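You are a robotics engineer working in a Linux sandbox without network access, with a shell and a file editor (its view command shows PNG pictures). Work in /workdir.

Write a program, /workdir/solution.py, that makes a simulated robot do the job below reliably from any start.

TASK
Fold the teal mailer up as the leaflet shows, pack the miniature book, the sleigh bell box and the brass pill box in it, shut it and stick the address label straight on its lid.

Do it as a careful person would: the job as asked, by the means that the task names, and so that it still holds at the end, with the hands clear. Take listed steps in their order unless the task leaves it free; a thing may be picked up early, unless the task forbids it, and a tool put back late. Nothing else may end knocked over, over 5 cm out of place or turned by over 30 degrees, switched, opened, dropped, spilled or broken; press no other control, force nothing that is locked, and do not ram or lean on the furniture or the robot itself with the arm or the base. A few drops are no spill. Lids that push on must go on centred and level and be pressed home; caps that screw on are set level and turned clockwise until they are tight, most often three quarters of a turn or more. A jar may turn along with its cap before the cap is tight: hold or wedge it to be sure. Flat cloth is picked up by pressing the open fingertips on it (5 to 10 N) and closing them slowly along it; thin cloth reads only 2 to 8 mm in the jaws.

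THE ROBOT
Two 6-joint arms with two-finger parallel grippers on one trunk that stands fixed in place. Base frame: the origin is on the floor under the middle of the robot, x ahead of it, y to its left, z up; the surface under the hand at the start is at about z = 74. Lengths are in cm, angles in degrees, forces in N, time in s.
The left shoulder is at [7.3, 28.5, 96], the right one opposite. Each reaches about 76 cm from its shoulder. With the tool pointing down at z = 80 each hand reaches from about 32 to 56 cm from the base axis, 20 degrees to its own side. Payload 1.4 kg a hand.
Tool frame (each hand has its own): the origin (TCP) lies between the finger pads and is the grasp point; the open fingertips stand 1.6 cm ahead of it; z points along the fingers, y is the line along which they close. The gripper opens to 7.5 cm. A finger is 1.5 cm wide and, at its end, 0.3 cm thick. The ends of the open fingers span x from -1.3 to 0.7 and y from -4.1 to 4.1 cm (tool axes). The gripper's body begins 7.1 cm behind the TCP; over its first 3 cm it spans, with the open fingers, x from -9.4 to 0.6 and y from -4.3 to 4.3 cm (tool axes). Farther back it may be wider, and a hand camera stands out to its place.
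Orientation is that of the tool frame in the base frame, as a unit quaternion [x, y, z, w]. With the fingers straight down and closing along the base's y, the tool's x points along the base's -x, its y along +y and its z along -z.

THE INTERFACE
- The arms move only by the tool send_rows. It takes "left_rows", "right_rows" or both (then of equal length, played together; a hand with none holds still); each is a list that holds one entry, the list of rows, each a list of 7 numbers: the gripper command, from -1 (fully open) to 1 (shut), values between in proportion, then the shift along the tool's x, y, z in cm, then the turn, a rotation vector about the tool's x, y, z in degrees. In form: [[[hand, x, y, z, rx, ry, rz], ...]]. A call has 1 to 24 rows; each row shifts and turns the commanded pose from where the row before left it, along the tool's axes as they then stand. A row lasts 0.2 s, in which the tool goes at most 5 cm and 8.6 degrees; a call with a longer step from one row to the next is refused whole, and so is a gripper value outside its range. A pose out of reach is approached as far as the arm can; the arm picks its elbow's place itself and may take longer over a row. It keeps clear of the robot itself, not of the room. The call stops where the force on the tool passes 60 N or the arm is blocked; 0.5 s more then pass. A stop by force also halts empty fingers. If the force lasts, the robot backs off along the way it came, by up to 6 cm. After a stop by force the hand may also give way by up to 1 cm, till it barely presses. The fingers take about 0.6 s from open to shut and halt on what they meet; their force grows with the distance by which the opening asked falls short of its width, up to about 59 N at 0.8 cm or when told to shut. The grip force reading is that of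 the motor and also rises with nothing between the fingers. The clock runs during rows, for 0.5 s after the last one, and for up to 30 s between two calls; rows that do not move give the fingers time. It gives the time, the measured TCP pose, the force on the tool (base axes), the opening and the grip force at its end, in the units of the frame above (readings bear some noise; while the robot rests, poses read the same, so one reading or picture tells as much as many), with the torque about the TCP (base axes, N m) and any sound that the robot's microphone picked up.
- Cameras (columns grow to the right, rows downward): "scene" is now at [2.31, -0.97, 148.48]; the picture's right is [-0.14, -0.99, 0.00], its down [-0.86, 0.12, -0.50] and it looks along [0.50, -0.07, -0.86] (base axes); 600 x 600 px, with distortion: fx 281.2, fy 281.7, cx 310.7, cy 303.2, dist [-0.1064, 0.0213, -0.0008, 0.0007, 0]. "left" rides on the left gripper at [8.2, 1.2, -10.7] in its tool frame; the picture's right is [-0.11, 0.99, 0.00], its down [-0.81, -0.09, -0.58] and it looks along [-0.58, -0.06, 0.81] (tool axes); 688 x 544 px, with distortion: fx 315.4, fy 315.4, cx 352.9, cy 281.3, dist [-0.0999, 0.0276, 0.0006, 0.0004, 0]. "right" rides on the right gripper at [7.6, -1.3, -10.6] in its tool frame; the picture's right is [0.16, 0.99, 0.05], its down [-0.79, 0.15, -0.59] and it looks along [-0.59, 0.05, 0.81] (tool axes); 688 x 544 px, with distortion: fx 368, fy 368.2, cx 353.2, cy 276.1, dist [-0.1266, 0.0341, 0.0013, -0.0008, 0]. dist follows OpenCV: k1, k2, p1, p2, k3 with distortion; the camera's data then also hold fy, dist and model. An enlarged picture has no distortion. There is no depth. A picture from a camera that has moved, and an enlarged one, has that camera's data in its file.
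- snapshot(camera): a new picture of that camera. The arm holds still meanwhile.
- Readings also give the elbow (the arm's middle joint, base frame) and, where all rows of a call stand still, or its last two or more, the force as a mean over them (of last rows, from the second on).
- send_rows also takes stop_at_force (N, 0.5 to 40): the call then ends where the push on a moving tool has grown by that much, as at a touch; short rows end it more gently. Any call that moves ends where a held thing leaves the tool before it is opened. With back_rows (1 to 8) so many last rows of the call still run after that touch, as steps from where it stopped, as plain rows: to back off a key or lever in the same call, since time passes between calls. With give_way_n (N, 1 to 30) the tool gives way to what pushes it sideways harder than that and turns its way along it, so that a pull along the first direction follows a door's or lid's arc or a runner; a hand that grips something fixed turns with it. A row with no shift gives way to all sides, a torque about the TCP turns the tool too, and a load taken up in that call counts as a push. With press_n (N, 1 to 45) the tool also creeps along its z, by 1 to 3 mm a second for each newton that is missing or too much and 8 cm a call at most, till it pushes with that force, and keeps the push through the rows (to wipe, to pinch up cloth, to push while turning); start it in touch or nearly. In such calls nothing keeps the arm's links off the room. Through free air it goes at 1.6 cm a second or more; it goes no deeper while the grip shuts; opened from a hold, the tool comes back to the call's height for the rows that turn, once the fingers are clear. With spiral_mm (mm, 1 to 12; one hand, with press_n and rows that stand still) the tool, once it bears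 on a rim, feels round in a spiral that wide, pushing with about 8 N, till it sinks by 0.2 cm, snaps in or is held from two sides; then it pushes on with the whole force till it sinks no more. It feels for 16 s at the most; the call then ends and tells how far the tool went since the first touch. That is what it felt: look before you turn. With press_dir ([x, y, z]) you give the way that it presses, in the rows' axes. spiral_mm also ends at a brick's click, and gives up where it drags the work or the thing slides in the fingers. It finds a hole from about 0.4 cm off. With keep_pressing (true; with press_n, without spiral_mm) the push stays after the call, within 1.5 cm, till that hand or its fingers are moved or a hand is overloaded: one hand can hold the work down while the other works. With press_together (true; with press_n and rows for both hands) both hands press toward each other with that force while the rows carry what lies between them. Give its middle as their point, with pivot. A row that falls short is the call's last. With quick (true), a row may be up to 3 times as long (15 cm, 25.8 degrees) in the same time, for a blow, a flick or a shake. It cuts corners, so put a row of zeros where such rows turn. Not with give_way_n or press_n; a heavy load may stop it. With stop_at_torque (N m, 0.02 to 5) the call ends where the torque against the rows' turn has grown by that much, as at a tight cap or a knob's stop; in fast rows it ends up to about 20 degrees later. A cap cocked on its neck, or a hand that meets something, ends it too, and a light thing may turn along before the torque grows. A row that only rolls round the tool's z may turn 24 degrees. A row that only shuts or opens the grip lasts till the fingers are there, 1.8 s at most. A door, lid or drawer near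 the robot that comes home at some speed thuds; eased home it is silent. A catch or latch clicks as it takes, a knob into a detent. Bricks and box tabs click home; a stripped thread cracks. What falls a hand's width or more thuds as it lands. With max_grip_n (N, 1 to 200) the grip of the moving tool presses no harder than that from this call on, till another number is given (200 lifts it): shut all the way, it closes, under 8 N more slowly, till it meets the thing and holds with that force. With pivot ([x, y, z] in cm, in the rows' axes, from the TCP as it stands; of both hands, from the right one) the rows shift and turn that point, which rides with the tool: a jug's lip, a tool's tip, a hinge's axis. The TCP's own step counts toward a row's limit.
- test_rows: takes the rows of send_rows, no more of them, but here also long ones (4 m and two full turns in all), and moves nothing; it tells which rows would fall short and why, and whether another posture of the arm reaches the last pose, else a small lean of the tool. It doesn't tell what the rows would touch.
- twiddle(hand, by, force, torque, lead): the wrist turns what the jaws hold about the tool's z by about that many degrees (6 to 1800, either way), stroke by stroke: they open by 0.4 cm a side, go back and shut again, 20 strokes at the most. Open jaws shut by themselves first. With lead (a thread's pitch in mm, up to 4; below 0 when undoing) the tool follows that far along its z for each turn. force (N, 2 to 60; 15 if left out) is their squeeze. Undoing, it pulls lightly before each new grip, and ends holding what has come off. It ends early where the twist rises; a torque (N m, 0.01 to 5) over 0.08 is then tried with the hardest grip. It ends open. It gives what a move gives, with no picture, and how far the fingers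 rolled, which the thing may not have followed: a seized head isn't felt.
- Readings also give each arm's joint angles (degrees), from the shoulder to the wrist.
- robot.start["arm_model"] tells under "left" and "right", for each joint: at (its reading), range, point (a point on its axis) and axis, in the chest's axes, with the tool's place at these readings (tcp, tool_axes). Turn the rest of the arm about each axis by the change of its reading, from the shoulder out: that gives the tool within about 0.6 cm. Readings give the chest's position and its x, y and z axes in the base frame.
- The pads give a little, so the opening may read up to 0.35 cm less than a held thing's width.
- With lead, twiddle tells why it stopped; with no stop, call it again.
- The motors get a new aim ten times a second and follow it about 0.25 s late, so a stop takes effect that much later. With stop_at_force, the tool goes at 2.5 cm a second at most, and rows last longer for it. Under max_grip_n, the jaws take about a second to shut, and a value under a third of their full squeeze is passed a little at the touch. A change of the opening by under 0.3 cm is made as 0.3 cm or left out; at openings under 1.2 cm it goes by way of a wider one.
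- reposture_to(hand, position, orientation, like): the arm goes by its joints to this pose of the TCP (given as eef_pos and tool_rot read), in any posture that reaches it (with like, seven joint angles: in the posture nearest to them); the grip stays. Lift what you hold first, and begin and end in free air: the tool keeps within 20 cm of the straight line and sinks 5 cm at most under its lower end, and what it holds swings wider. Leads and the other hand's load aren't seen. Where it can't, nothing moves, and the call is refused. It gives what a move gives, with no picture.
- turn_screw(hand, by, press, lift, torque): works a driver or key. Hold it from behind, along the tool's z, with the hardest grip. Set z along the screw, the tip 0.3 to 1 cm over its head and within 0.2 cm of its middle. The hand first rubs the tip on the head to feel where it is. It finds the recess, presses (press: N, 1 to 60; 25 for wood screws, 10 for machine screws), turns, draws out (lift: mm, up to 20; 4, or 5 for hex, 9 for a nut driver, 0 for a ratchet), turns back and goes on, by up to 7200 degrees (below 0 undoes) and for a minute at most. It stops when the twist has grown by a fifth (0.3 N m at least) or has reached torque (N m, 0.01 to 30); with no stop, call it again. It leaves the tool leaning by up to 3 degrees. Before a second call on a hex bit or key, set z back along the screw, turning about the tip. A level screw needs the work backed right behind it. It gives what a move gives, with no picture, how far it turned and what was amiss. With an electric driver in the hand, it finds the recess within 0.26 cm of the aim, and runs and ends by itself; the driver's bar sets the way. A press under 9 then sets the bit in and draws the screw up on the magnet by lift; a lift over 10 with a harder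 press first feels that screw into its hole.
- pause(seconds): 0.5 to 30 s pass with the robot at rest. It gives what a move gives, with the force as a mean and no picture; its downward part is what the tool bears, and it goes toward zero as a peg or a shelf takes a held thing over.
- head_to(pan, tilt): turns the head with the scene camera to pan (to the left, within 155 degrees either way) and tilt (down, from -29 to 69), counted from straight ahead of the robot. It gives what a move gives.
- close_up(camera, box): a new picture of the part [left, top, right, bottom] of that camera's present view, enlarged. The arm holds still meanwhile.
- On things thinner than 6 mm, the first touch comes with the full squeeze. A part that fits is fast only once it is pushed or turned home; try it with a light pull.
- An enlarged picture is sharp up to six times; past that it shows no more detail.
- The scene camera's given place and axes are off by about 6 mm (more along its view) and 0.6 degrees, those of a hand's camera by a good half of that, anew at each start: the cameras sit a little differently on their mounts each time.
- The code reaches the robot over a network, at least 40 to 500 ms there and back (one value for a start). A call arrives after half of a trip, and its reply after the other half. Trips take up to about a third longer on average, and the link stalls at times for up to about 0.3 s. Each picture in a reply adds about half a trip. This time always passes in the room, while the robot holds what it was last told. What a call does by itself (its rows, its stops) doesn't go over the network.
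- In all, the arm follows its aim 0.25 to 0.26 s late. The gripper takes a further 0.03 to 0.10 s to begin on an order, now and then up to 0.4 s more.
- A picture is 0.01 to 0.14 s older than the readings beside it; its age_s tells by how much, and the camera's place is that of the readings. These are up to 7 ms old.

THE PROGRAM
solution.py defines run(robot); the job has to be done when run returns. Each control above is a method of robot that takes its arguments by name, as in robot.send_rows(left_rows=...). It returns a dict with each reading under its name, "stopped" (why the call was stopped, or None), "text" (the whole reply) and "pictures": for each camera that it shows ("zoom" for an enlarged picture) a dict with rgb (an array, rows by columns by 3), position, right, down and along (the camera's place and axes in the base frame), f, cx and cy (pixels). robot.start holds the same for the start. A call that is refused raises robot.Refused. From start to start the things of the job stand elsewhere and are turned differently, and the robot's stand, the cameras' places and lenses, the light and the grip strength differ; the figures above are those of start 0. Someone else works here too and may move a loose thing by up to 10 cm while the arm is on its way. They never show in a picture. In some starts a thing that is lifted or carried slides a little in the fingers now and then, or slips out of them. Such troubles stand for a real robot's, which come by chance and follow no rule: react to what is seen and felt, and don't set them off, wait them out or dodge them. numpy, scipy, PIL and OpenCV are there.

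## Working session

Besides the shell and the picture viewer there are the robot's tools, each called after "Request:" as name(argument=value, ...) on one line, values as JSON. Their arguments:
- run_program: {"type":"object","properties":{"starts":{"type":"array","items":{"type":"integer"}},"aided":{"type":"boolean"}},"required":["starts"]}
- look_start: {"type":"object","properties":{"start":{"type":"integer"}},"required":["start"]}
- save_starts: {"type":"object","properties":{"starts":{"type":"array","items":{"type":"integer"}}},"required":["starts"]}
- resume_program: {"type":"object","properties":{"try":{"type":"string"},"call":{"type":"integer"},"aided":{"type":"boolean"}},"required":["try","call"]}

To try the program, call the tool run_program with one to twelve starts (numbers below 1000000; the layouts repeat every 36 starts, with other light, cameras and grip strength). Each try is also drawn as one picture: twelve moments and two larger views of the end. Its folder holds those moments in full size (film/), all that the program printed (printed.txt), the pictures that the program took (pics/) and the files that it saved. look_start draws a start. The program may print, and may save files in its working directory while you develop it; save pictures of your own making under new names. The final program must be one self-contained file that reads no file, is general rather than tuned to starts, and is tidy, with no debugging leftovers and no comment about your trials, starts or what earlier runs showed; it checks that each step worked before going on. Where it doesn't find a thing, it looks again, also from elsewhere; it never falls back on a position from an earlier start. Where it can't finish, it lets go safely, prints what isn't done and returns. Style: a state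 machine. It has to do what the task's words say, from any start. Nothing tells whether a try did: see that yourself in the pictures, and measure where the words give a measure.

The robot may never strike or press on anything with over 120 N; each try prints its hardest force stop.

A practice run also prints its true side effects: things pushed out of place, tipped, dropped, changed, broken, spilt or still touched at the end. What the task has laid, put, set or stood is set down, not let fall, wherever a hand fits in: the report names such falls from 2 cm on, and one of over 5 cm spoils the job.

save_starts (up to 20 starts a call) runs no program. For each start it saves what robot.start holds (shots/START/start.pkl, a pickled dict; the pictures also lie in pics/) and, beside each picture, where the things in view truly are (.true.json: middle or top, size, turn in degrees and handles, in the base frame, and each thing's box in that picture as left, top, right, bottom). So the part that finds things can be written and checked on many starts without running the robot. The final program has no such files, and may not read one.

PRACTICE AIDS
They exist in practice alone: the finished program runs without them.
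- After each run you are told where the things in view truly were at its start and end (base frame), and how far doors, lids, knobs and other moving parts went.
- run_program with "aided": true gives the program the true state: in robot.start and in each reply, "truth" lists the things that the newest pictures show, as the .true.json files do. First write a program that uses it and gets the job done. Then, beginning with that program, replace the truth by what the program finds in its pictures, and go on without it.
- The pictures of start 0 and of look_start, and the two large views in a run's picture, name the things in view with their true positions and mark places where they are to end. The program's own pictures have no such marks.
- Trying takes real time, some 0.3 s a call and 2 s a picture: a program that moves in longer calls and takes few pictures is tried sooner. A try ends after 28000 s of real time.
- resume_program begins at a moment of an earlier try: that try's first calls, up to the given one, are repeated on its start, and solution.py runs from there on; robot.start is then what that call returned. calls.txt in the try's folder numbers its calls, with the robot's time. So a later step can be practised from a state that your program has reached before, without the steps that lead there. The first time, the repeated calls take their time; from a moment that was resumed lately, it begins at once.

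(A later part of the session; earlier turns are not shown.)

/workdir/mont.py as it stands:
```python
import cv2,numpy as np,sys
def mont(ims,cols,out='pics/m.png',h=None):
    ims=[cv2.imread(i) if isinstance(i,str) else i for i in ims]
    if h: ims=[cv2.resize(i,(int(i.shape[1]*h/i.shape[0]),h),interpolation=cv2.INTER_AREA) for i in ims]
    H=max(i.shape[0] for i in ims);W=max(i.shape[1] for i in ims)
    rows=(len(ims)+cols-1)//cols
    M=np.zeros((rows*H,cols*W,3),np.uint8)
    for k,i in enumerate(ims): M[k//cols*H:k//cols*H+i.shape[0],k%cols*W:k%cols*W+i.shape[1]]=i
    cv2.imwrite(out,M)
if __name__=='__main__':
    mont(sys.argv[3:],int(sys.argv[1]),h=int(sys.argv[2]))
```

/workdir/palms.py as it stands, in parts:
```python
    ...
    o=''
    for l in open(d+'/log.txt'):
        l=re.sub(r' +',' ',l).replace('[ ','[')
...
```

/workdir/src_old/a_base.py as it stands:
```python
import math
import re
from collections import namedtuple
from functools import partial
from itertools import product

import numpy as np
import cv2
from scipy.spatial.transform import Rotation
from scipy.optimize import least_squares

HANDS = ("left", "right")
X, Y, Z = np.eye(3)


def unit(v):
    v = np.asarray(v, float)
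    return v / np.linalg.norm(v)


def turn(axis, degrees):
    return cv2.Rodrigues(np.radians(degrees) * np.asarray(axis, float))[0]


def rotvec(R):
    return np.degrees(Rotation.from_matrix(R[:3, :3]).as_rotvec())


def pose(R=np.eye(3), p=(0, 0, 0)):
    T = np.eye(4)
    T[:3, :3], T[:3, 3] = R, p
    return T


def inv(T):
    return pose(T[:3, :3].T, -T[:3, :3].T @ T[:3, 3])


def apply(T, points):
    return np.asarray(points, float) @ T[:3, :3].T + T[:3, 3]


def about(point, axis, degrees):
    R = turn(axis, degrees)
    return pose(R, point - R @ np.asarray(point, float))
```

```bash
cd /workdir && cat src/d_rig.py; cat src/a_base.py
```

```text
class Trouble(Exception):
    """A step of the job cannot be carried out."""


OPEN = 7.5
FRICTION_LAG = np.array([0.14, 0.33, 0.27, 0.2, 0.3, 0.3])
JOINT_STIFFNESS = np.array([78.0, 78.0, 78.0, 11.0, 11.0, 11.0])
TIP, FLANK, PALM = np.array([(0.1, 0.0, 1.6), (-1.6, 0.0, 0.9), (0.6, 0.0, -7.1)])
MID_POSTURE = np.array([0.0, 30.0, 100.0, 35.0, 0.0, 0.0])
# Spreads of an arm's errors: joint zeros, gains and bends, swivel play, link lengths, base, camera aim.
ARM_SPREAD = np.repeat([2.5, 0.25, 0.2, 0.15, 0.23, 0.9, 0.8, 0.3], [6, 6, 6, 1, 4, 3, 3, 3])


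def twist(x, centre=np.zeros(3)):
    return pose(p=x[:3]) @ about(centre, x[3:], 1.0)


def block(xs, ys, zs):
    return np.array(list(product(xs, ys, zs)), float)


def between(A, B, share):
    return pose(A[:3, :3] @ turn(rotvec(inv(A) @ B), share), A[:3, 3] + share * (B[:3, 3] - A[:3, 3]))


def apart(A, B):
    return np.linalg.norm(A[:3, 3] - B[:3, 3]), np.linalg.norm(rotvec(inv(A) @ B))


class Boxes:
    """Obstacles, each given by a frame and the corners that it bounds."""

    def __init__(self, boxes):
        self.frames = np.array([inv(frame) for frame, _ in boxes])
        self.low, self.high = (np.array([[bound(corners, 0)] for _, corners in boxes]) for bound in (np.min, np.max))

    def gaps(self, points):
        """Each point's distance from the nearest box, negative inside."""
        local = points @ self.frames[:, :3, :3].transpose(0, 2, 1) + self.frames[:, None, :3, 3]
        beyond = np.maximum(self.low - local, local - self.high)
        return (np.linalg.norm(np.maximum(beyond, 0), axis=2) + np.minimum(beyond.max(2), 0)).min(0)


CHEST = Boxes([(np.eye(4), block((-12, 15), (-42, 42), (79, 84))), (np.eye(4), block((-12, 10), (-7, 7), (84, 150))),
               *((pose(p=(6, y, 84)), block((-5, 5), (-5, 5), (0, 16))) for y in (-30, 30))])
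# Shifts of the hand at the start and at the end of a swing.
DETOURS = sorted(product((0 * Z, 8 * Z, 15 * Z, 8 * X, 8 * Z - 7 * X), repeat=2), key=lambda pair: np.abs(pair).sum())

# A hand's pose, its opening (None keeps it) and the force in newtons that its fingertips exert there.
Station = namedtuple("Station", "pose opening push", defaults=(None, (0.0, 0.0, 0.0)))


class Arm:
    """An arm's readings and command, and the calibration that links them to the hand's true pose."""

    def __init__(self, start, name):
        self.name, self.side = name, 1 if name == "right" else -1
        self.kinematics = Kinematics(start, name)
        self.read(start)
        self.command, self.grip, self.adrift = self.reading, self.opening, True
        self.given_mount = inv(self.reading) @ Picture(start["pictures"][name]).T
        self.camera_at = self.given_mount[:3, 3]
        self.errors, self.lead = np.zeros(len(ARM_SPREAD)), np.zeros(6)
        self.sightings = []
        self.aim, self.push = self.pose(), np.zeros(3)

    def read(self, reply):
        self.reading = pose(Rotation.from_quat(reply[self.name + "_tool_rot"]).as_matrix(),
                            reply[self.name + "_eef_pos"])
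        self.opening = reply[self.name + "_opening"]
        self.force = np.array(reply[self.name + "_contact_force"])

    def mount(self):
        return pose(self.given_mount[:3, :3] @ turn(self.errors[29:], 1.0), self.camera_at)

    def model(self, q, play, slopes=False):
        """The true tool pose at these joint readings, and if asked how it changes with the errors."""
        e = self.errors
        swing = (q - MID_POSTURE - [35 * self.side, 0, 0, 0, 0, 0]) / [50, 50, 50, 50, 50, 80]
        T, points, axes = self.kinematics.chain(
            q + e[:6] + e[6:12] * swing + e[12:18] * swing ** 2 + np.eye(6)[0] * e[18] * play)
        links = np.diff(points[:5], axis=0) / self.kinematics.lengths[:, None]
        T = twist(e[23:29], points[0]) @ pose(p=e[19:23] @ links) @ T
        if not slopes:
            return T
        camera = T @ self.mount()
        joints = np.c_[np.radians(np.cross(axes, camera[:3, 3] - points)), axes]
        base = np.c_[np.radians(np.cross(np.eye(3), camera[:3, 3] - points[0])), np.eye(3)]
        return T, np.vstack([joints, joints * swing[:, None], joints * swing[:, None] ** 2, joints[0] * play,
                             np.c_[links, 0 * links], np.eye(6)[:3], base,
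                             np.c_[np.zeros((3, 3)), camera[:3, :3].T]]).T

    def play(self):
        return self.lead[0] / FRICTION_LAG[0]

    def at(self, q):
        return self.model(q, self.play())

    def pose(self):
        return self.at(self.kinematics.solve(self.reading)[0])

    def joints_for(self, T):
        """The joint readings at which the hand truly has this pose, and their spare range."""
        q, spare = self.kinematics.solve(T)
        for _ in range(3):
            q, spare = self.kinematics.solve(self.kinematics.chain(q + self.errors[:6])[0]
                                             @ inv(self.model(q, self.play())) @ T, self.errors[:6])
        return q, spare

    def within_reach(self, T, spot=TIP, spare=3.0, most=20):
        """The pose, leaned toward the shoulder and rolled about a spot of the hand as far as the joints need."""
        point = apply(T, spot)
        axis = unit(np.cross(point - self.kinematics.base, Z))
        for lean in range(most):
            option = about(point, axis, lean) @ T
            q, left = self.joints_for(option)
            excess = abs(q[5]) + spare + 0.5 - self.kinematics.range[5, 1]
            if 0 < excess < 15:
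                option = option @ about(spot, Z, -excess * np.sign(q[5]))
                left = self.joints_for(option)[1]
            if left >= spare:
                return option
        return T

    def give(self, q, spot=TIP):
        """By how many degrees each joint yields to a newton at a spot of the hand, along each axis."""
        T, points, axes = self.kinematics.chain(q)
        return np.degrees(np.cross(axes, apply(T, spot) - points) / 100 / JOINT_STIFFNESS[:, None])

    def pushing(self):
        """The force that the fingertips exert, from how far the joints lag behind their command."""
        q, wanted = (self.kinematics.solve(T)[0] for T in (self.reading, self.command))
        return np.linalg.lstsq(self.give(q), wanted - self.lead - q, rcond=None)[0]

    def solids(self):
        """Convex hulls around the arm; the first five, the gripper, show in its own camera."""
        T, half = self.pose(), self.opening / 2
        parts = [block((-9.7, 0.9), (-4.6, 4.6), (-10.5, -6.8))]
        for s in (-1, 1):
            parts += [np.vstack([block((-0.6, 0.8), (half - 0.15, half + 0.45), (1.75,)),
                                 block((-6.5, 0.9), (half - 0.15, half + 2.2), (-4.4,))]) * [1, s, 1],
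                      block((-9.6, 0.9), (half - 0.15, half + 2.4), (-7, -4.2)) * [1, s, 1]]
        parts += [block((-8, -1), (-3.5, 3.5), (-20, -10)),
                  np.vstack([block((-1, 0), (-1.2, 1.2), (-13, -10)),
                             self.camera_at + block((-2, 3), (-2.3, 2.3), (-3.5, 1))])]
        joints, cube = self.kinematics.chain(self.kinematics.solve(T)[0])[1], block(*[(-4, 4)] * 3)
        return [apply(T, part) for part in parts] + [np.vstack([a + cube, b + cube])
                                                     for a, b in zip(joints[1:4], joints[2:5])]

    def gaps(self, q, opening, obstacles):
        """About how many cm a posture keeps from the joints' ends, and each part from the chest and obstacles."""
        def balls(T, joints):
            return np.vstack([joints[2:5], (joints[2] + joints[3]) / 2, apply(T, parts)])

        parts = np.vstack([self.camera_at, block((-8, -4.4, -1), (-3.5, 3.5), (-8,)),
                           *(block((x,), (-opening / 2, opening / 2), (z,)) for x, z in ((-1.5, -3), (0, 1)))])
        radii = np.repeat([4, 2, 0.6], [4, 9, 2])
        true = balls(self.at(q), self.kinematics.chain(q + self.errors[:6])[1])
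        chest = np.minimum(CHEST.gaps(true), CHEST.gaps(balls(*self.kinematics.chain(q)[:2]))) - 1.5
        nearest = np.minimum(obstacles.gaps(true), chest)
        return np.r_[((self.kinematics.range - q[:, None]) * [-1, 1]).min() / 3, nearest - radii]

    def room(self, T, obstacles):
        """The least of those gaps at a pose, the fingers' apart."""
        q, spare = self.joints_for(T)
        return min(spare / 3, self.gaps(q, OPEN, obstacles)[:-4].min())

    def camera_room(self, station):
        """How far the camera keeps from the chest in the pose that is commanded to get a station's push."""
        q = self.joints_for(station.pose)[0]
        return CHEST.gaps(apply(self.kinematics.chain(q + self.give(q) @ station.push)[0], [self.camera_at]))[0] - 4

    def way(self, end, opening, obstacles, speed):
        """Postures, a row apart, that lead to an end posture directly or else by the freest detour."""
        start, best = self.joints_for(self.aim)[0], None
        wanted = np.minimum(np.minimum(self.gaps(start, opening, obstacles), self.gaps(end, opening, obstacles)), 2.5)
        for first, last in DETOURS:
            marks = [start, *(self.joints_for(pose(p=shift) @ self.at(q))[0]
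                              for shift, q in ((first, start), (last, end)) if np.any(shift)), end]
            postures = []
            for a, b in zip(marks, marks[1:]):
                poses = [self.at(q) for q in np.linspace(a, b, 5)]
                rows = 4 * max(max(np.divide(apart(A, B), (0.2 * speed, 7.6))) for A, B in zip(poses, poses[1:]))
                postures += [*np.linspace(a, b, max(1, math.ceil(rows)) + 1)[1:]]
            lack = max((wanted - self.gaps(q, opening, obstacles)).max() for q in postures)
            if best is None or lack < best[0] - 0.3:
                best = lack, postures
            if best[0] < 0.6:
                break
        log('way', self.name, best[0], first, last) if best[0] > .6 else 0
        return best[1]

    def calibrate(self):
        """Fits the errors to the camera poses that were measured against the mailer."""
        for _ in range(5):
            H, g = np.diag(ARM_SPREAD ** -2.0), -self.errors / ARM_SPREAD ** 2
            for q, play, seen, spread in self.sightings:
                T, J = self.model(q, play, slopes=True)
                camera = T @ self.mount()
                miss = np.r_[seen[:3, 3] - camera[:3, 3], rotvec(seen @ inv(camera))]
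                weight = np.linalg.inv(spread + 0.08 ** 2 * np.eye(6))
                H, g = H + J.T @ weight @ J, g + J.T @ weight @ miss
            self.errors = self.errors + np.linalg.solve(H, g)


class Rig:
    """Moves the hands along paths of true poses and takes pictures."""

    def __init__(self, robot):
        self.robot = robot
        self.left, self.right = (Arm(robot.start, name) for name in HANDS)
        self.arms = {-1: self.left, 1: self.right}
        self.scene_mount = np.eye(4)
        self.clicks = 0

    def take(self, reply):
        for arm in self.arms.values():
            arm.read(reply)
        self.clicks += reply["text"].count("click")
        return reply

    def wait(self, seconds=0.5):
        self.take(self.robot.pause(seconds=seconds))

    def move(self, paths, speed=10.0, bearing=TIP, **options):
        """Leads hands through their stations or plain poses, all in step; bearing is the spot that pushes."""
        tracks = {arm: [Station(arm.aim, arm.grip, arm.push)] for arm in paths}
        for stations in zip(*paths.values()):
            legs = {}
            for arm, station in zip(paths, stations):
                start, (T, opening, push) = tracks[arm][-1], station if isinstance(station, tuple) else Station(station)
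                legs[arm] = (start, Station(T, start.opening if opening is None else opening, np.array(push, float)))
            rows = max(max(np.divide((*apart(a.pose, b.pose), np.linalg.norm(a.push - b.push)),
                                     (0.2 * speed, min(7.0, 2.5 + 0.5 * speed), 2.5))) for a, b in legs.values())
            rows = max(1, math.ceil(rows - 0.02))
            for arm, (a, b) in legs.items():
                tracks[arm] += [Station(between(a.pose, b.pose, share), a.opening + share * (b.opening - a.opening),
                                        a.push + share * (b.push - a.push)) for share in np.arange(1, rows + 1) / rows]
        return self.follow({arm: track[1:] for arm, track in tracks.items()}, bearing, **options)

    def follow(self, tracks, bearing=TIP, **options):
        tracks = {arm: [Station(arm.within_reach(T), *rest) for T, *rest in track] for arm, track in tracks.items()}
        joints = {arm: [arm.joints_for(T) for T, _, _ in [Station(arm.aim)] + track] for arm, track in tracks.items()}
        for arm, postures in joints.items():
            worst = min(postures[1:], key=lambda posture: posture[1])
            if worst[1] < 0.5:
                raise Trouble(f"the {arm.name} hand cannot reach along its path (joints {worst[0].round()})")
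        first = 0
        while first < len(next(iter(tracks.values()))):
            rows = {arm.name + "_rows": [[self.row(arm, track[k], joints[arm][k][0], joints[arm][k + 1][0], bearing)
                                          for k in range(first, min(first + 24, len(track)))]]
                    for arm, track in tracks.items()}
            idle = {arm: arm.reading for arm in self.arms.values() if arm not in tracks}
            reply = self.take(self.robot.send_rows(**rows, **options))
            # A thing that leaves the fingers, or a pose that is barely missed, only interrupts the move.
            hitch = re.search(r"row (\d+).*(held thing left|short by 0\.\d cm and [0-3]\.)", reply["text"])
            first += int(hitch[1]) if hitch else 24
            if reply["stopped"] or "out of reach" in reply["text"]:
                # A stop sets the commanded poses of both hands to the measured ones.
                for arm in self.arms.values() if reply["stopped"] else tracks:
                    arm.command, arm.adrift = idle.get(arm, arm.reading), True
                    if not hitch:
                        arm.aim, arm.push = arm.pose(), np.zeros(3)
                if not hitch:
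                    raise Trouble(f"a move was cut short ({reply['stopped'] or 'out of reach'})")
                for arm in idle:
                    self.follow({arm: [Station(arm.aim, arm.grip, arm.push)] * 2})

    def anchor(self, arm):
        """Gives a resting arm its commanded pose anew, since a stopped call leaves that pose in doubt."""
        self.take(self.robot.reposture_to(hand=arm.name, position=arm.command[:3, 3].tolist(),
                                          orientation=Rotation.from_matrix(arm.command[:3, :3]).as_quat().tolist()))
        arm.adrift = False

    @staticmethod
    def row(arm, station, before, after, bearing):
        """The row for one step; each joint's command leads by what friction and the push hold it back."""
        arm.aim, arm.grip, arm.push = station
        arm.lead = np.clip(arm.lead + after - before, -FRICTION_LAG, FRICTION_LAG)
        command = arm.kinematics.chain(after + arm.lead + arm.give(after, bearing) @ arm.push)[0]
        step = inv(arm.command) @ command
        shift, spin = step[:3, 3], rotvec(step)
        share = 1 / max(1.0, np.linalg.norm(shift) / 4.9, np.linalg.norm(spin) / 8.5)
        arm.command = arm.command @ pose(turn(spin, share), shift * share)
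        return [float(v) for v in (np.clip(1 - 2 * arm.grip / OPEN, -1, 1), *shift * share, *spin * share)]

    def picture(self, arm=None, box=None):
        """A picture from a hand's camera or the head's, with the camera's calibrated pose."""
        name = arm.name if arm else "scene"
        if box is None:
            picture = Picture(self.robot.snapshot(camera=name)["pictures"][name])
        else:
            picture = Picture(self.robot.close_up(camera=name, box=[int(v) for v in box])["pictures"]["zoom"])
        picture.arm = arm
        if arm:
            arm.reading = picture.T @ inv(arm.given_mount)
            picture.T = arm.pose() @ arm.mount()
        else:
            picture.T = picture.T @ self.scene_mount
        for other in self.arms.values():
            picture.hide(other.solids()[:5] if other is arm else other.solids())
        return picture
import math
import re
from collections import namedtuple
from contextlib import suppress
from functools import partial
from itertools import product

import numpy as np
import cv2
from scipy.spatial.transform import Rotation
from scipy.optimize import least_squares

HANDS = ("left", "right")
X, Y, Z = np.eye(3)


def unit(v):
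    v = np.asarray(v, float)
    return v / np.linalg.norm(v)


def turn(axis, degrees):
    return cv2.Rodrigues(np.radians(degrees) * np.asarray(axis, float))[0]


def rotvec(R):
    return np.degrees(Rotation.from_matrix(R[:3, :3]).as_rotvec())


def pose(R=np.eye(3), p=(0, 0, 0)):
    T = np.eye(4)
    T[:3, :3], T[:3, 3] = R, p
    return T


def inv(T):
    return pose(T[:3, :3].T, -T[:3, :3].T @ T[:3, 3])


def apply(T, points):
    return np.asarray(points, float) @ T[:3, :3].T + T[:3, 3]


def about(point, axis, degrees):
    R = turn(axis, degrees)
    return pose(R, point - R @ np.asarray(point, float))
```

```bash
cd /workdir && grep -H " ear \[" runs/11[6-9]_start*/log.txt | grep -v "\[ *40\." | sed 's/runs\///; s/\/log.txt//' | cut -c1-190; python3 mont.py 2 600 runs/119_start30/p243_s.jpg runs/119_start30/p275_s.jpg
```

```text
118_start1:[249] ear [35.  5. 93.] 2.5 front=75 back=71 FEr=101 BEr=159 Wr=3 @40.9,-6.9,-90 | [5.6 4.5 1.6] [0.3 0.7 0.2] 0.0
118_start1:[276] ear [ 35. -35. 120.] 1.8 front=73 back=70 BEl=160 FEr=101 @41.0,-7.0,-90 | [-5.7  4.9  1.8] [ 0.1  0.6 -0.1] 0.0
118_start12:[242] ear [35.  5. 93.] 2.5 front=76 back=68 BEr=162 Wr=4 @43.1,-2.7,-90 | [5.7 4.8 1.8] [-0.6  1.1 -0.2] 0.0
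118_start12:[278] ear [ 35. -25.  93.] 2.0 front=71 back=68 FEl=100 BEl=160 @42.7,-8.4,-89 | [-5.6  4.8  2.1] [ 1.   1.1 -0.4] 0.0
118_start12:[404] ear [35.  5. 93.] 2.5 front=79 back=72 FEl=100 BEl=160 Or=51 Ir=67 @42.5,-8.3,-89 | [-5.5  4.5  1.8] [0.1 0.6 0. ] 0.0
118_start19:[262] ear [35.  5. 93.] 2.5 front=77 back=70 BEr=157 Wr=3 @42.4,0.7,-90 | [5.7 4.4 1.6] [-0.8  1.3  0.4] 0.0
118_start19:[289] ear [ 22. -35. 120.] 1.6 front=75 back=70 BEl=156 @42.6,0.7,-90 | [-5.8  4.7  1.9] [ 2.1  1.8 -1.2] 0.0
118_start2:[235] ear [35.  5. 93.] 2.5 front=76 back=70 FEr=97 BEr=158 Wr=3 @40.1,-1.8,-91 | [5.8 4.6 1.6] [-1.1  1.2 -0.4] 0.0
118_start2:[271] ear [ 35. -35.  93.] 1.9 front=75 back=68 BEl=159 FEr=97 @40.1,-3.7,-89 | [-5.7  4.9  1.9] [0.4 0.9 0.4] 0.0
118_start20:[235] ear [35.  5. 93.] 2.5 front=76 back=71 BEr=157 Wr=4 @43.3,1.1,-89 | [5.8 4.5 1.8] [-1.5  1.3 -0.7] 0.0
118_start20:[271] ear [ 35. -35. 120.] 1.8 front=74 back=68 BEl=156 @40.4,-2.6,-87 | [-5.9  4.7  1.9] [ 2.6  1.6 -1.6] 0.0
118_start26:[229] ear [35.  5. 93.] 2.5 front=76 back=72 FEr=98 BEr=160 Wr=3 @40.9,-3.8,-90 | [5.6 4.6 1.6] [ 0.9 -0.6  0.5] 0.0
118_start26:[265] ear [ 35. -35. 120.] 1.8 front=76 back=71 FEl=98 BEl=156 FEr=98 @40.0,-5.8,-84 | [-5.7  4.9  1.7] [-0.3  0.7  0.7] 0.0
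118_start28:[257] ear [35.  5. 93.] 2.5 front=75 back=69 BEr=154 Wr=4 @42.5,-0.2,-91 | [5.8 4.3 1.8] [-2.8  2.5 -1. ] 0.0
118_start28:[284] ear [35. -5. 93.] 2.1 front=75 back=68 BEl=159 @42.6,-0.3,-90 | [-5.6  4.7  2. ] [ 0.4  0.7 -0.2] 0.0
118_start31:[250] ear [35.  5. 93.] 2.5 front=73 back=70 BEr=160 Wr=4 @39.6,15.3,-90 | [5.9 4.8 1.8] [-2.1  1.7 -1.2] 0.0
118_start31:[277] ear [ 22. -35. 120.] 1.6 front=75 back=70 FEl=98 BEl=158 @39.6,15.3,-90 | [-5.7  4.7  1.8] [0.  0.7 0.3] 0.0
118_start33:[245] ear [35.  5. 93.] 2.5 front=76 back=70 BEr=156 Wr=3 @41.5,-2.1,-90 | [5.7 4.7 1.7] [0.3 0.2 0.3] 0.0
118_start33:[272] ear [22.  5. 45.] 2.2 front=74 back=69 FEl=100 BEl=150 @41.9,-2.2,-90 | [-5.8  4.5  1.9] [ 1.7  1.1 -0.8] 0.0
118_start34:[264] ear [35.  5. 93.] 2.5 front=76 back=72 FEr=100 BEr=157 Wr=4 @40.4,-12.0,-91 | [5.9 4.4 1.6] [-1.3  0.9 -1. ] 0.0
118_start34:[299] ear [ 22. -35. 120.] 0.8 front=73 back=68 BEl=156 FEr=100 @41.5,-15.0,-88 | [-5.6  4.7  1.8] [ 0.2  1.1 -0.3] 0.0
118_start4:[226] ear [35.  5. 93.] 2.5 front=76 back=71 FEr=97 BEr=157 Wr=5 @42.9,2.9,-90 | [5.8 4.6 1.5] [-0.7  1.1 -0.1] 0.0
118_start4:[253] ear [ 22. -35. 120.] 1.4 front=75 back=69 FEl=98 BEl=160 FEr=97 @43.1,2.8,-90 | [-5.6  4.8  1.9] [-0.   0.8 -0.1] 0.0
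118_start5:[242] ear [35.  5. 93.] 2.5 front=74 back=69 FEr=97 BEr=158 Wr=5 @43.0,6.1,-90 | [5.7 4.8 2. ] [-0.7  1.   0.2] 0.0
118_start5:[269] ear [ 35. -35.  93.] 1.9 front=74 back=69 BEl=157 FEr=97 @43.1,5.9,-90 | [-5.6  4.7  1.8] [-0.   0.9 -0.2] 0.0
118_start5:[386] ear [ 35.   5. 120.] 2.4 BEl=161 @41.7,7.3,-90 | [-5.6  4.2  1.4] [ 0.3  1.1 -0.1] 0.0
119_start0:[249] ear [35.  5. 93.] 2.5 front=75 back=70 BEr=158 Wr=6 @43.0,-3.3,-91 | [5.7 4.6 1.9] [-0.7  0.8 -0.2] 0.0
119_start0:[276] ear [ 35. -35.  93.] 1.9 front=75 back=67 BEl=161 @43.0,-3.3,-91 | [-5.9  4.9  1.8] [ 1.   0.9 -0.8] 0.0
119_start10:[330] ear [35.  5. 93.] 2.5 front=74 back=71 FEr=99 BEr=160 Wr=8 @39.9,-7.1,-91 | [5.5 4.5 1.6] [ 1.3 -0.5  0.3] 0.0
119_start10:[366] ear [22.  5. 45.] 2.2 front=71 back=68 BEl=166 FEr=99 @41.6,-9.5,-90 | [-5.5  5.1  2. ] [-1.3 -0.1  1.1] 0.0
119_start11:[243] ear [35.  5. 93.] 2.5 front=76 back=71 BEr=159 @40.3,17.1,-92 | [5.8 4.7 1.5] [-0.8  1.3 -0.3] 0.0
119_start11:[282] ear [22.  5. 45.] 2.2 front=74 back=68 FEl=99 BEl=151 @40.8,16.5,-87 | [-5.9  4.8  2.1] [ 1.8  2.5 -0.3] 0.0
119_start11:[409] ear [35.  5. 93.] 2.5 FEl=99 BEl=162 @40.8,7.8,-89 | [-5.5  4.2  1.5] [0.2 1.  0.1] 0.0
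119_start12:[241] ear [35.  5. 93.] 2.4 front=76 back=67 BEr=160 @42.9,-2.4,-90 | [5.7 4.6 1.9] [-1.   1.3 -0.5] 0.0
119_start12:[277] ear [ 35. -35.  93.] 1.9 front=71 back=68 FEl=97 BEl=164 @42.7,-8.1,-89 | [-5.9  4.9  1.7] [ 0.5  1.  -0.5] 0.0
119_start13:[228] ear [35.  5. 93.] 2.5 front=74 back=65 BEr=158 Wr=3 @40.2,7.2,-91 | [5.6 4.9 1.9] [0.  0.7 0.3] 0.0
119_start13:[255] ear [ 35. -25.  93.] 2.0 front=73 back=67 FEl=98 BEl=153 @40.2,7.1,-91 | [-6.   4.6  2. ] [ 2.8  2.1 -1.2] 0.0
119_start16:[270] ear [35.  5. 93.] 2.5 front=76 back=71 FEr=97 BEr=160 Wr=3 @40.2,-6.2,-91 | [5.9 4.5 1.6] [-2.1  1.8 -0.9] 0.0
119_start16:[306] ear [35. -5. 45.] 2.2 front=73 back=69 BEl=162 FEr=97 @40.3,-10.8,-90 | [-5.8  4.8  1.8] [ 0.7  1.1 -0. ] 0.0
119_start16:[437] ear [35.  5. 93.] 2.5 BEl=169 @40.1,-10.4,-90 | [-5.7  4.6  1.4] [ 0.9  1.2 -0.1] 0.0
119_start2:[250] ear [35.  5. 93.] 2.5 front=75 back=71 FEr=100 BEr=155 Wr=4 @40.2,-1.3,-91 | [5.8 4.4 1.5] [-1.1  0.8 -0.6] 0.0
119_start2:[286] ear [ 35. -35.  93.] 1.9 front=73 back=68 BEl=156 FEr=100 @40.0,-3.4,-90 | [-5.6  4.6  2. ] [ 1.   0.9 -0.6] 0.0
119_start25:[249] ear [35.  5. 93.] 2.5 front=75 back=70 BEr=158 Wr=4 @38.3,5.4,-94 | [5.6 4.7 1.7] [-0.   0.9  0.9] 0.0
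119_start25:[284] ear [ 22. -35. 120.] 1.6 front=75 back=68 FEl=98 BEl=156 @39.6,3.3,-98 | [-5.9  4.8  1.9] [ 1.7  1.4 -1.2] 0.0
119_start26:[228] ear [35.  5. 93.] 2.5 front=76 back=72 FEr=98 BEr=157 Wr=4 @40.3,-3.7,-91 | [5.9 4.5 1.3] [-0.6  1.   0.1] 0.0
119_start26:[264] ear [ 35. -35. 120.] 1.5 front=75 back=70 FEl=99 BEl=152 FEr=98 @40.0,-5.4,-84 | [-6.   4.7  2. ] [ 5.1  2.8 -3.3] 0.0
119_start30:[243] ear [35.  5. 45.] 2.4 front=74 back=66 Wr=3 @44.7,13.2,-90 | [5.9 4.9 1.9] [-1.   0.3 -0.3] 0.0
119_start30:[275] ear [35.  5. 45.] 2.4 front=73 back=63 Wr=3 @44.3,13.1,-90 | [6.  5.1 1.8] [-2.   1.  -0.7] 0.0
119_start30:[296] ear [35.  5. 45.] 2.4 front=73 back=61 Wr=3 @44.7,13.1,-89 | [5.8 5.5 1.7] [-0.2 -0.1  0.3] 0.0
119_start30:[328] ear [35.  5. 45.] 2.4 front=72 back=62 Wr=3 @44.3,13.2,-89 | [5.6 5.6 1.5] [ 0.5 -0.2  0.3] 0.0
119_start30:[349] ear [35.  5. 45.] 2.4 front=72 back=60 Wr=3 @44.6,13.2,-88 | [5.7 5.6 1.6] [-0.2  0.1 -0.2] 0.0
119_start30:[370] ear [35.  5. 45.] 2.4 front=72 back=57 Wr=3 @44.9,13.2,-87 | [5.7 5.8 1.5] [-0.   0.1  0.3] 0.0
119_start7:[265] ear [35.  5. 93.] 2.5 front=75 back=72 FEr=102 BEr=155 Wr=6 @40.9,-2.9,-91 | [5.5 4.4 1.6] [ 1.6 -0.8  0.3] 0.0
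119_start7:[292] ear [35. -5. 93.] 2.3 front=64 back=72 FEl=61 Wl=-5 FEr=102 @42.2,-5.7,-93 | [-5.9  5.1  2. ] [ 1.   0.2 -0.4] 0.0
119_start7:[319] ear [35.  5. 45.] 2.4 front=64 back=53 BEl=172 Wl=-5 FEr=102 @42.0,-4.9,-93 | [-5.8  4.4  1.8] [ 3.4  3.2 -1.9] 0.0
119_start7:[442] ear [35.  5. 93.] 2.5 BEl=169 @43.8,-1.1,-93 | [-6.   3.8  1.2] [ 3.3  3.1 -1.3] 0.0
119_start9:[244] ear [35.  5. 93.] 2.5 front=74 back=70 BEr=158 Wr=4 @40.9,12.4,-91 | [5.8 4.7 1.7] [-1.   1.3  0.1] 0.0
119_start9:[271] ear [ 35. -35.  93.] 1.9 front=75 back=69 FEl=98 BEl=156 @41.0,12.3,-91 | [-5.8  4.7  1.8] [0.1 0.5 0.2] 0.0
```

View /workdir/pics/m.png

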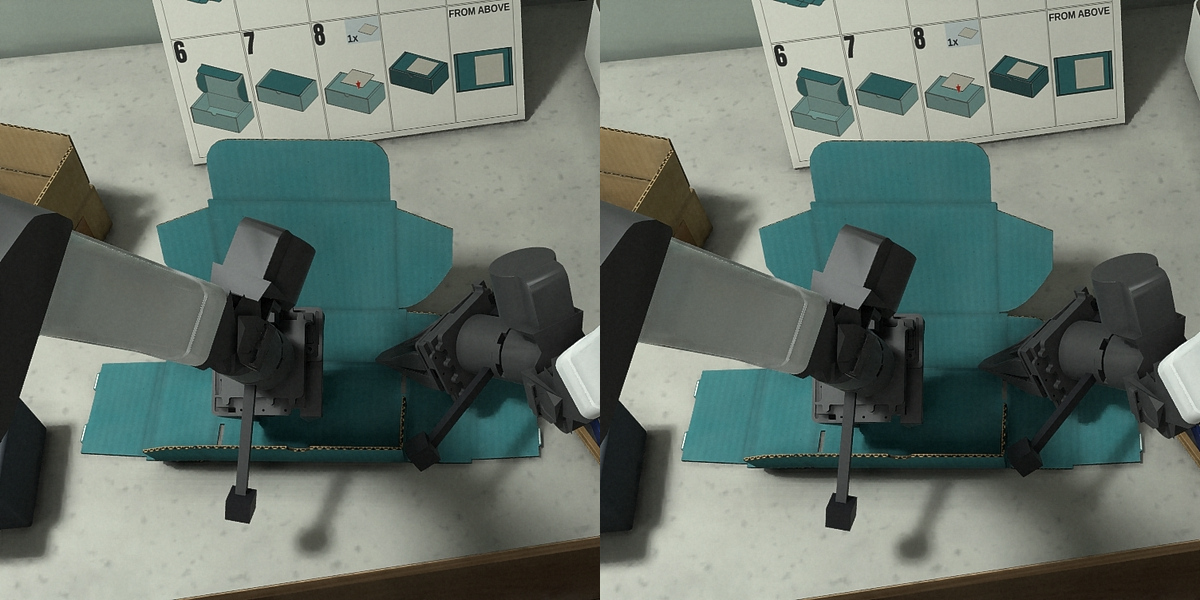

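```bash
cd /workdir && ./ly 119_start7 120 170 200 | head -30; echo ...; ./ly 119_start7 272 380 200 | head -50
```

```text
[127] pry 70 Wr=74 @38.2,-2.4,-88 | [7.6 19.8 6.1] [-6.4 2.1 -4.3] 5.52
[130] tipshift [-0.02 -0.08 -0. ]
[130] LOOK [39. -1.7] -87.6 Wr=37 418/440 @38.2,-2.4,-88
[133] STATE crease the front wall 
[137] sight left 297 255 [-0.07 0.31 -0.17] [-0.03 0.08 -0.04]
[139] pin before 8 | [-2.9 -7.6 1.2] [4. 1.6 -11.2] 0.0
[140] pin before 22 | [-2.9 -7.6 1.2] [4.7 1.9 -20.2] 0.0
[141] pinned | [-3.5 -8. 0.5] [3.6 1.3 -31.1] 0.0
[145] shut 0.0 0.0
[145] TROUBLE ['crease_front:1401', 'pinch_wing:1391'] the fingers miss the lid's wing
[150] STATE lay the blank ready 
[163] dragged [39.64 -1.05] -90.0 @38.5,-2.4,-87
[164] STATE lift the lid's wing 
[165] LOOK [39.3 -1.7] -87.3 front=-1 back=1 Wr=29 431/432 @38.5,-2.4,-87
[166] STATE crease the front wall 1
[170] sight left 297 253 [-0.05 0.23 -0.12] [-0.01 0.04 -0.02]
...
[272] STATE fold the left ears in 
[273] LOOK [41.7 -2.3] -90.6 FEl=-1 BEl=-0 556/580 @40.9,-2.9,-91
[278] sight right 397 385 [0.02 -0.08 -0. ] [0. -0.01 0. ]
[280] pin before 8 | [2.3 -1.3 0.4] [-0.5 1.5 -3.9] 4.96
[281] pin before 26.0 | [2.3 -1.4 0.2] [-0.6 1.7 -12.1] 4.96
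[282] pinned | [2.8 -1.9 -0.6] [-0.1 0.4 -26.9] 4.96
[286] ear [40. -12. 98.] 2.5 front=64 back=72 FEl=105 FEr=102 @42.2,-5.7,-93 | [-6.6 -3.6 1.4] [2.3 -1.8 -0.1] 0.0
[292] ear [35. -5. 93.] 2.3 front=64 back=72 FEl=61 Wl=-5 FEr=102 @42.2,-5.7,-93 | [-5.9 5.1 2. ] [1. 0.2 -0.4] 0.0
[298] LOOK [42.7 -4.2] -93.4 front=64 back=72 FEl=62 BEl=-0 422/493 back:1/3 @41.9,-4.9,-93
[299] STATE fold the left ears in 1
[300] LOOK [42.7 -4.2] -93.4 FEl=62 BEl=-0 417/493 @41.9,-4.9,-93
[305] sight right 373 362 [-0.05 -0.01 -0.02] [-0.01 0. -0. ]
[307] pin before 8 | [2.3 -1.3 0.3] [-0.5 1.4 -3.8] 4.96
[308] pin before 26.0 | [2.3 -1.3 0.2] [-0.5 1.4 -11.8] 4.96
[309] pinned | [2.8 -1.9 -0.6] [-0.2 0.5 -27.2] 4.96
[313] ear [40. -12. 98.] 2.5 front=62 back=71 FEl=153 FEr=102 @42.0,-4.9,-93 | [-6. -4.8 1.5] [0.1 -1.6 0.7] 0.0
[319] ear [35. 5. 45.] 2.4 front=64 back=53 BEl=172 Wl=-5 FEr=102 @42.0,-4.9,-93 | [-5.8 4.4 1.8] [3.4 3.2 -1.9] 0.0
[325] LOOK [42.8 -4.2] -93.5 front=64 back=58 FEl=92 BEl=103 453/537 @42.0,-4.9,-93
[326] STATE make room for the right side 
[331] shut 2.07 0.27
[332] shut 0.27 0.27
[337] STATE bend the right side up 
[338] LOOK [42.7 -2.4] -91.0 Or=-1 Tr=1 Ir=1 440/522 @41.9,-3.0,-91
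[342] shut 1.76 0.24
[343] shut 0.24 0.24
[346] under front=60 back=62 BEl=102 FEr=102 @42.2,-2.4,-91 tilt5 | [22. -0.4 0.6] [0.8 -1.4 2.2] 0.0
[349] bent front=63 back=62 Tr=7 Ir=6 FEr=102 Wr=6 @42.5,-2.1,-89 tilt1 | [8.7 -0.1 10.7] [0.5 -1.2 1.2] 0.0
[354] LOOK [43.3 -1.9] -90.5 Or=43 Tr=1 Ir=2 437/520 @42.5,-2.5,-91
[355] STATE roll the right side over 
[356] LOOK [43.3 -1.9] -90.5 FEl=92 BEl=103 FEr=102 BEr=91 440/520 @42.5,-2.5,-91
[357] LOOK [43.3 -1.9] -90.5 front=64 back=61 441/520 @42.5,-2.5,-91
[361] pressed 17 0.0 front=68 BEl=105 Wl=-5 @43.3,-1.9,-92 | [-7.4 0.2 5.6] [-0.3 -0.4 -16.6] 2.02
[364] tipshift [-0.05 0.18 -0.07] [-0.1 0.01 0.04]
[364] LOOK [44.1 -1.3] -91.8 front=68 back=92 444/585 back:15/31 @43.3,-1.9,-92
[364] TROUBLE ['first_side:1652', 'press_ears:1572'] the front and back walls do not stand upright
[368] STATE fold the left ears in 1
[369] LOOK [44. -1.3] -91.6 FEl=91 BEl=106 349/541 BEl:6/19 @43.3,-1.9,-92
[370] STATE make room for the right side 
[372] STATE bend the right side up 
[373] LOOK [44.1 -1.3] -91.6 Or=42 Tr=2 Ir=2 347/540 @43.3,-1.9,-92
[374] STATE roll the right side over 1
[375] LOOK [44.1 -1.3] -91.6 FEl=91 BEl=107 FEr=102 BEr=92 347/540 BEl:6/19 @43.3,-1.9,-92
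[376] LOOK [44.1 -1.3] -91.6 front=68 back=78 494/569 back:3/25 @43.3,-1.9,-92
[380] pressed 17 0.0 front=80 back=84 FEl=97 BEl=107 Wl=-5 @43.3,-1.9,-92 | [-7.2 -0. 6.5] [-0.6 -0.2 -17.8] 3.93
```

```bash
cd /workdir && cat src/i_lid.py; ./ly 119_start7 605 760 230 | head -60
```

```text
class Closing(Packing):
    """Folds the lid's wings and tuck flap and shuts the lid with all three inside."""

    def pin_wall(self, s):
        """Holds the box down by the top of a side wall, clear of the lid's wing."""
        if self.arms[s].push[2] >= 0:
            self.pin(self.arms[s], (9.3 * s, -2, HIGH + CARD), sided(s, 35, -19, 61))

    def fold_wing(self, s):
        arm, wing = self.arms[s], ("wing", s)

        def facing(azimuth):
            return turn(Z, -s * azimuth) @ sided(s, 55, 0, 180)

        def gripping(angle, opening=0.0):
            return self.station(crease.at(angle, 2.6), facing(angle), opening)

        def on(angle, gap=0.0, force=0.0):
            return self.station(crease.at(angle, 4.4, -0.5 - gap), facing(np.interp(angle, (50, 160), (20, 70))), 0.0,
                                force * crease.out(angle + 90))

        self.look({"lid": (-20, 50), wing: (-20, 130)})
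        if self.mailer.angles[wing] > 90:
            return True
        crease = Crease(wing, self.mailer.angles, 17.9)
        self.pin_wall(-s)
        if self.mailer.angles[wing] < 40:
            self.swing({arm: backed(gripping(5, 3.0), 7)})
            self.work(arm, [gripping(5, 3.0)], 6)
            if self.shut(arm, [gripping(5)], 30) < 0.1:
                raise Trouble("the fingers miss the lid's wing")
            self.work(arm, [gripping(angle) for angle in range(15, 96, 10)], 5)
            self.work(arm, [gripping(70), gripping(60, 2.5), gripping(60, 2.5), backed(gripping(60, 2.5), 6)], 6)
        else:
            self.swing({arm: backed(on(35, 1), 4)})
        self.work(arm, [backed(on(35, 1), 4), on(35, 1), on(50)], 8)
        self.work(arm, [on(angle, force=np.interp(angle, (60, 160), (0.5, 2.5))) for angle in np.linspace(65, 165, 7)], 4)
        self.peek('over', arm)
        self.rig.wait(3)
        self.work(arm, [on(angle) for angle in (140, 110, 80)] + [backed(on(70), 6)], 7)
        self.mailer.angles[wing] = 95
        self.withdraw(s, -s)
        self.look({"lid": (-20, 50), wing: (0, 130)})
        return self.mailer.angles[wing] > 86

    def fold_tuck(self):
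        arm = self.rig.right

        def gripping(lid, tuck, opening=0.0):
            place = folded({**self.mailer.angles, "lid": lid, "tuck": tuck})["tuck"]
            return self.station(apply(place, (3.0, TUCK_Y + 2.8, CARD / 2)),
                                place[:3, :3] @ pointing(turn(Z, -15) @ Y, -X), opening)

        self.look({"tuck": (-10, 110)})
        lid, tuck = self.mailer.angles["lid"], self.mailer.angles["tuck"] + 10
        if tuck > 50:
            return True
        self.pin_wall(-1)
        self.swing({arm: backed(gripping(lid, tuck, OPEN), 6)})
        self.work(arm, [gripping(lid, tuck, OPEN)], 6)
        if self.shut(arm, [gripping(lid, tuck)], 35) < 0.1:
            raise Trouble("the fingers miss the tuck flap")
        self.work(arm, [gripping(lid - 0.13 * angle, angle) for angle in np.linspace(tuck + 10, 95, 9)], 5)
        self.peek('bent', arm)
        self.rig.wait(2)
        self.work(arm, [gripping(lid - 7, 75), gripping(lid, 55), *[gripping(lid, 55, 3.0)] * 2, backed(gripping(lid, 55, 3.0), 7)], 6)
        self.mailer.angles["tuck"] = 52
        self.withdraw(1)
        self.look({"tuck": (-10, 110)})
        return self.mailer.angles["tuck"] > 35

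    def lower_lid(self):
        arm, crease = self.rig.right, Crease("lid", self.mailer.angles, np.clip(self.mailer.T[1, 3] - 4, -6, 2))

        def on(angle, force=0.0):
            return self.station(crease.at(angle, 9.6, -0.15), sided(1, 28, -8), 0.0, force * crease.out(angle + 90), TIP_CORNER * [1, 0, 1])

        start = self.mailer.angles["lid"] - 8
        self.pin_wall(-1)
        self.swing({arm: raised(on(start), 6)})
        self.work(arm, [on(start)], 6)
        self.work(arm, [on(angle, 2.5) for angle in np.linspace(start + 12, 68, 6)], 3)
        self.peek('lowered', arm)
        self.work(arm, [on(50), on(35), raised(on(30), 6)], 6)
        self.mailer.angles["lid"] = 35
        self.withdraw(1)
        self.look({"lid": (0, 38)})
        return self.mailer.angles["lid"] > 22

    def close_lid(self):
        arm = self.rig.right

        def astride(lid, tuck, force=0.0):
            """One fingertip on the tuck flap, the other just over the lid."""
            places = folded({**self.mailer.angles, "lid": lid, "tuck": tuck})
            rear, front = apply(places["lid"], (-4.5, TUCK_Y - 2.2, -0.3)), apply(places["tuck"], (-4.5, TUCK_Y + 3.6, 0))
            slope = math.degrees(math.atan2(rear[2] - front[2], rear[1] - front[1]))
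            R, opening = turn(X, max(slope, 0)) @ sided(1, 28, 0, 180), np.linalg.norm(rear - front)
            return self.station(front, R, opening, force * places["tuck"][:3, :3] @ (0, 0.4, 1), fingertip(R, -Y, opening))

        def pressing(lid, lean, opening, force):
            R = turn(X, lean) @ sided(1, 28, 0, 180)
            point = apply(folded({**self.mailer.angles, "lid": lid})["lid"], (-4.5, TUCK_Y - 2.2, 0))
            return self.station(point, R, opening, -force * Z, fingertip(R, Y, opening))

        lid, tuck = self.mailer.angles["lid"], self.mailer.angles["tuck"]
        self.pin_wall(-1)
        self.swing({arm: raised(astride(lid, tuck), 5)})
        self.work(arm, [raised(astride(lid, tuck), 1)], 5)
        self.work(arm, [astride(lid, tuck), astride(52, tuck + 5, 1.3)], 3)
        curling = [(53, angle, force) for angle, force in np.linspace((tuck + 15, 2.2), (112, 4), 5)]
        entering = [(55, 113, 3.8), (62, 113, 3.5), (68, 111, 3), (71, 108, 2.5), (72, 108, 2), (74, 106, 1.5), (76, 105, 1)]
        inside = astride(68, 109).pose[2, 3]
        self.steer(arm, [astride(*step) for step in curling + entering], 2, inside)
        if arm.pose()[2, 3] > inside + 1.2 + 0.3 * self.attempt:
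            self.work(arm, [astride(53, 108, 2), astride(48, 65), raised(astride(48, 60), 5)], 3)
            self.mailer.angles.update({"lid": 36, "tuck": 62})
            self.withdraw(1)
            self.look()
            return False
        self.steer(arm, [pressing(74, 42, 4.0, 3), pressing(77, 30, 4.5, 3.5), pressing(82, 15, 5, 4), pressing(90, 8, 5, 5)], 1.5)
        self.work(arm, [pressing(93, 8, 5, 9)], 2)
        self.peek('shut', arm)
        holder, outward = self.rig.left, -self.mailer.T[:3, 0]
        self.rig.move({holder: [pose(p=up * Z + out * outward) @ holder.aim for up, out in ((1, 0), (1.5, 3), (4, 6))]}, 4)
        self.rig.wait(2)
        self.rig.move({arm: [raised(pressing(90, 8, 5, 0), 6)]}, 5)
        self.mailer.angles.update({"lid": 90, "tuck": 90, ("wing", 1): 92, ("wing", -1): 92})
        self.withdraw(-1)
        return self.is_shut()

    def is_shut(self):
        """Sights along the top of the box from its side: no teal may show above the walls."""
        arm = self.rig.right
        self.swing({arm: self.station((13.5, -2, 5), sided(1, 45, 0, 180), OPEN)})
        self.rig.wait()
        picture = self.rig.picture(arm)
        spots = apply(self.mailer.T, block((WING_X,), np.linspace(-4, 0, 9), (HIGH + CARD + 0.9,)))
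        teal = sample(teal_of(picture), picture.project(spots)[None])[..., 1] > 0.22
        log('teal above', teal.mean(), truth_text())
        self.withdraw(1)
        if teal.mean() > 0.3:
            self.mailer.angles["tuck"] = 60
        self.look({"lid": (20, 62)} if teal.mean() > 0.3 else {})
        return teal.mean() <= 0.3
[606] set @41.6,-6.5,-89 | [4.9 1.2 1.2] [-0.5 1.1 -4.2] 5.31
[610] at book [4.5 0.3]
[611] STATE make room for the lid 
[613] STATE fold the right wing 
[614] LOOK [42.4 -6.2] -88.8 lid=-1 Wr=-2 339/431 @41.5,-6.8,-89
[618] sight left 360 305 [0.03 -0.14 0.21] [-0.01 -0.02 0.04]
[620] pin before 8 | [-8.8 -1.6 7.3] [1.2 0.4 -3.1] 0.0
[621] pin before 26.0 | [-8.9 -1.7 7. ] [1.6 0.6 -10.8] 0.0
[622] pinned | [-9.3 -2.2 6.1] [0.6 0.2 -26.8] 0.0
[626] shut 0.23 0.23
[631] over lid=-4 Wl=-4 Wr=166 @41.4,-7.3,-91 | [4.5 4.7 12.7] [-0.3 1.4 -0.3] 0.0
[637] LOOK [42.3 -6.7] -91.2 lid=-1 Wr=98 351/437 lid:3/8 @41.4,-7.3,-91
[638] STATE fold the left wing 
[639] LOOK [42.3 -6.7] -91.2 lid=-1 Wl=-3 349/438 lid:3/8 @41.4,-7.3,-91
[643] sight right 351 277 [0. -0.03 0. ] [-0.02 -0. -0.02]
[645] pin before 8 | [9.1 -2. 6.5] [-0.6 0.4 -1.7] 0.0
[646] pin before 26.0 | [9.2 -2. 6.3] [-0.1 -0. -9.3] 0.0
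[647] pinned | [9.4 -2.6 5.6] [0.7 -0.5 -25.4] 0.0
[651] shut 0.23 0.23
[656] over lid=-6 Wl=172 Wr=97 @41.8,-7.2,-92 | [-4.4 5. 12.9] [0.3 1.5 -0.4] 0.0
[662] LOOK [42.7 -6.6] -92.2 lid=0 Wl=101 371/476 @41.8,-7.2,-92
[663] STATE fold the tuck flap 
[664] LOOK [42.7 -6.6] -92.2 tuck=3 366/479 @41.8,-7.2,-92
[668] sight left 376 307 [0.06 -0.02 0.14] [0.01 0. 0.02]
[670] pin before 8 | [-8.8 -1.6 7.3] [1.5 0.6 -2.9] 0.0
[671] pin before 26.0 | [-9. -1.5 7. ] [1.8 0.6 -10.9] 0.0
[672] pinned | [-9.3 -2.1 6.1] [0.2 0.1 -26.6] 0.0
[676] shut 0.23 0.23
[678] bent lid=-4 tuck=87 Wl=101 Wr=97 @42.2,-7.6,-92 | [3. 5.5 17.8] [-0.6 3.8 0. ] 0.23
[682] LOOK [43.1 -7. ] -92.5 tuck=53 369/551 @42.2,-7.6,-92
[683] STATE lower the lid 
[687] lowered lid=66 tuck=49 Wl=101 Wr=97 @42.2,-7.6,-92 | [-5.9 -2.3 10.3] [-0.2 -1.2 -2.4] 0.0
[690] LOOK [43.1 -7. ] -92.5 lid=32 345/474 @42.2,-7.6,-92
[691] STATE shut the lid 
[696] steer [-0.5 -0.1 -0.5] lid=60 tuck=59 Wl=100 Wr=97 @42.2,-7.6,-92 | [-4.4 -4.9 11. ] [0.6 0.8 -1.1] 5.24
[698] steer [-0.5 -0.2 -0.4] lid=60 tuck=67 Wl=100 Wr=97 @42.2,-7.6,-92 | [-4.2 -4.7 10.8] [0.4 1.7 -1.2] 4.94
[700] steer [-0.5 -0.2 -0.4] lid=59 tuck=78 Wl=100 Wr=97 @42.2,-7.6,-92 | [-4.3 -4.4 10.6] [0.4 2.8 -1.3] 4.67
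[702] steer [-0.2 -0.2 -0.1] lid=58 tuck=91 Wl=100 Wr=97 @42.2,-7.6,-92 | [-4.3 -3.8 10.7] [-0.2 4.5 -2.3] 4.37
[704] steer [0.3 -0.3 0.2] lid=56 tuck=108 Wl=100 Wr=97 @42.2,-7.6,-92 | [-4.3 -2.9 10.9] [-0.1 4.2 -1.5] 4.08
[706] steer [0.4 -0.3 0.4] lid=56 tuck=111 Wl=100 Wr=97 @42.2,-7.6,-92 | [-4.3 -2.9 10.8] [-0.3 3.2 -1.8] 4.08
[708] steer [0.5 -0.1 0.6] lid=58 tuck=112 Wl=100 Wr=97 @42.2,-7.6,-92 | [-4.4 -3.3 10. ] [-1.1 3.4 -2.3] 4.09
[710] steer [0.4 -0.1 0.5] lid=64 tuck=111 Wl=100 Wr=97 @42.2,-7.6,-92 | [-4.4 -3.7 8.9] [-1.3 2.5 -2.5] 4.09
[712] steer [0.1 0. 0.1] lid=70 tuck=106 Wl=102 Wr=97 @42.2,-7.6,-92 | [-4.5 -4.2 7.9] [-1. 1.8 -2.9] 4.09
[714] steer [0.4 0.1 0.4] lid=73 tuck=100 Wl=104 Wr=97 @42.2,-7.6,-92 | [-4.6 -4.4 7.8] [0.3 -2.6 -2.8] 3.99
[716] steer [-0. -0. -0.] lid=77 tuck=99 Wl=113 Wr=97 @42.2,-7.6,-92 | [-4.5 -5.4 7.1] [0.8 -2.8 -2.6] 4.63
[718] steer [0.1 -0.1 0.2] lid=81 tuck=97 Wl=124 Wr=97 @42.2,-7.6,-92 | [-4.4 -5.9 7.1] [-0.3 -2.8 -4.7] 4.95
[720] steer [0.2 -0. 1.4] lid=81 tuck=97 Wl=124 Wr=97 @42.2,-7.6,-93 | [-4.5 -5.9 7.2] [-4.2 -0.6 -14.2] 4.94
[722] shut lid=83 tuck=95 Wl=127 Wr=97 @42.2,-7.6,-93 | [-4.4 -5.7 7. ] [-5. 2.5 -19.4] 4.9
[729] teal above 0.0 lid=91 tuck=88 Wr=97 @42.1,-6.6,-78
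[732] STATE turn the box to the label 
[734] label [26.58 36.73 80.77] -50.0 0.73 [(25.7, 36.3, 80.5, -50.0, 0)]
[734] pinch (2, 1, 77, 0) 0.76
[753] dragged [42. 6.] -103.0 @41.5,5.5,-100
[754] STATE peel the label 
[756] on lid [-3.6 -1.91 6.61] -3.0 0.2 [(25.7, 36.3, 80.5, -50.0, 0)]
[757] label [26.58 36.73 80.77] -50.0 0.73 [(25.7, 36.3, 80.5, -50.0, 0)]
[760] label [26.5 36.31 80.77] -50.0 0.53
[760] pinch (0, 1, 77, 0) 1.06
```

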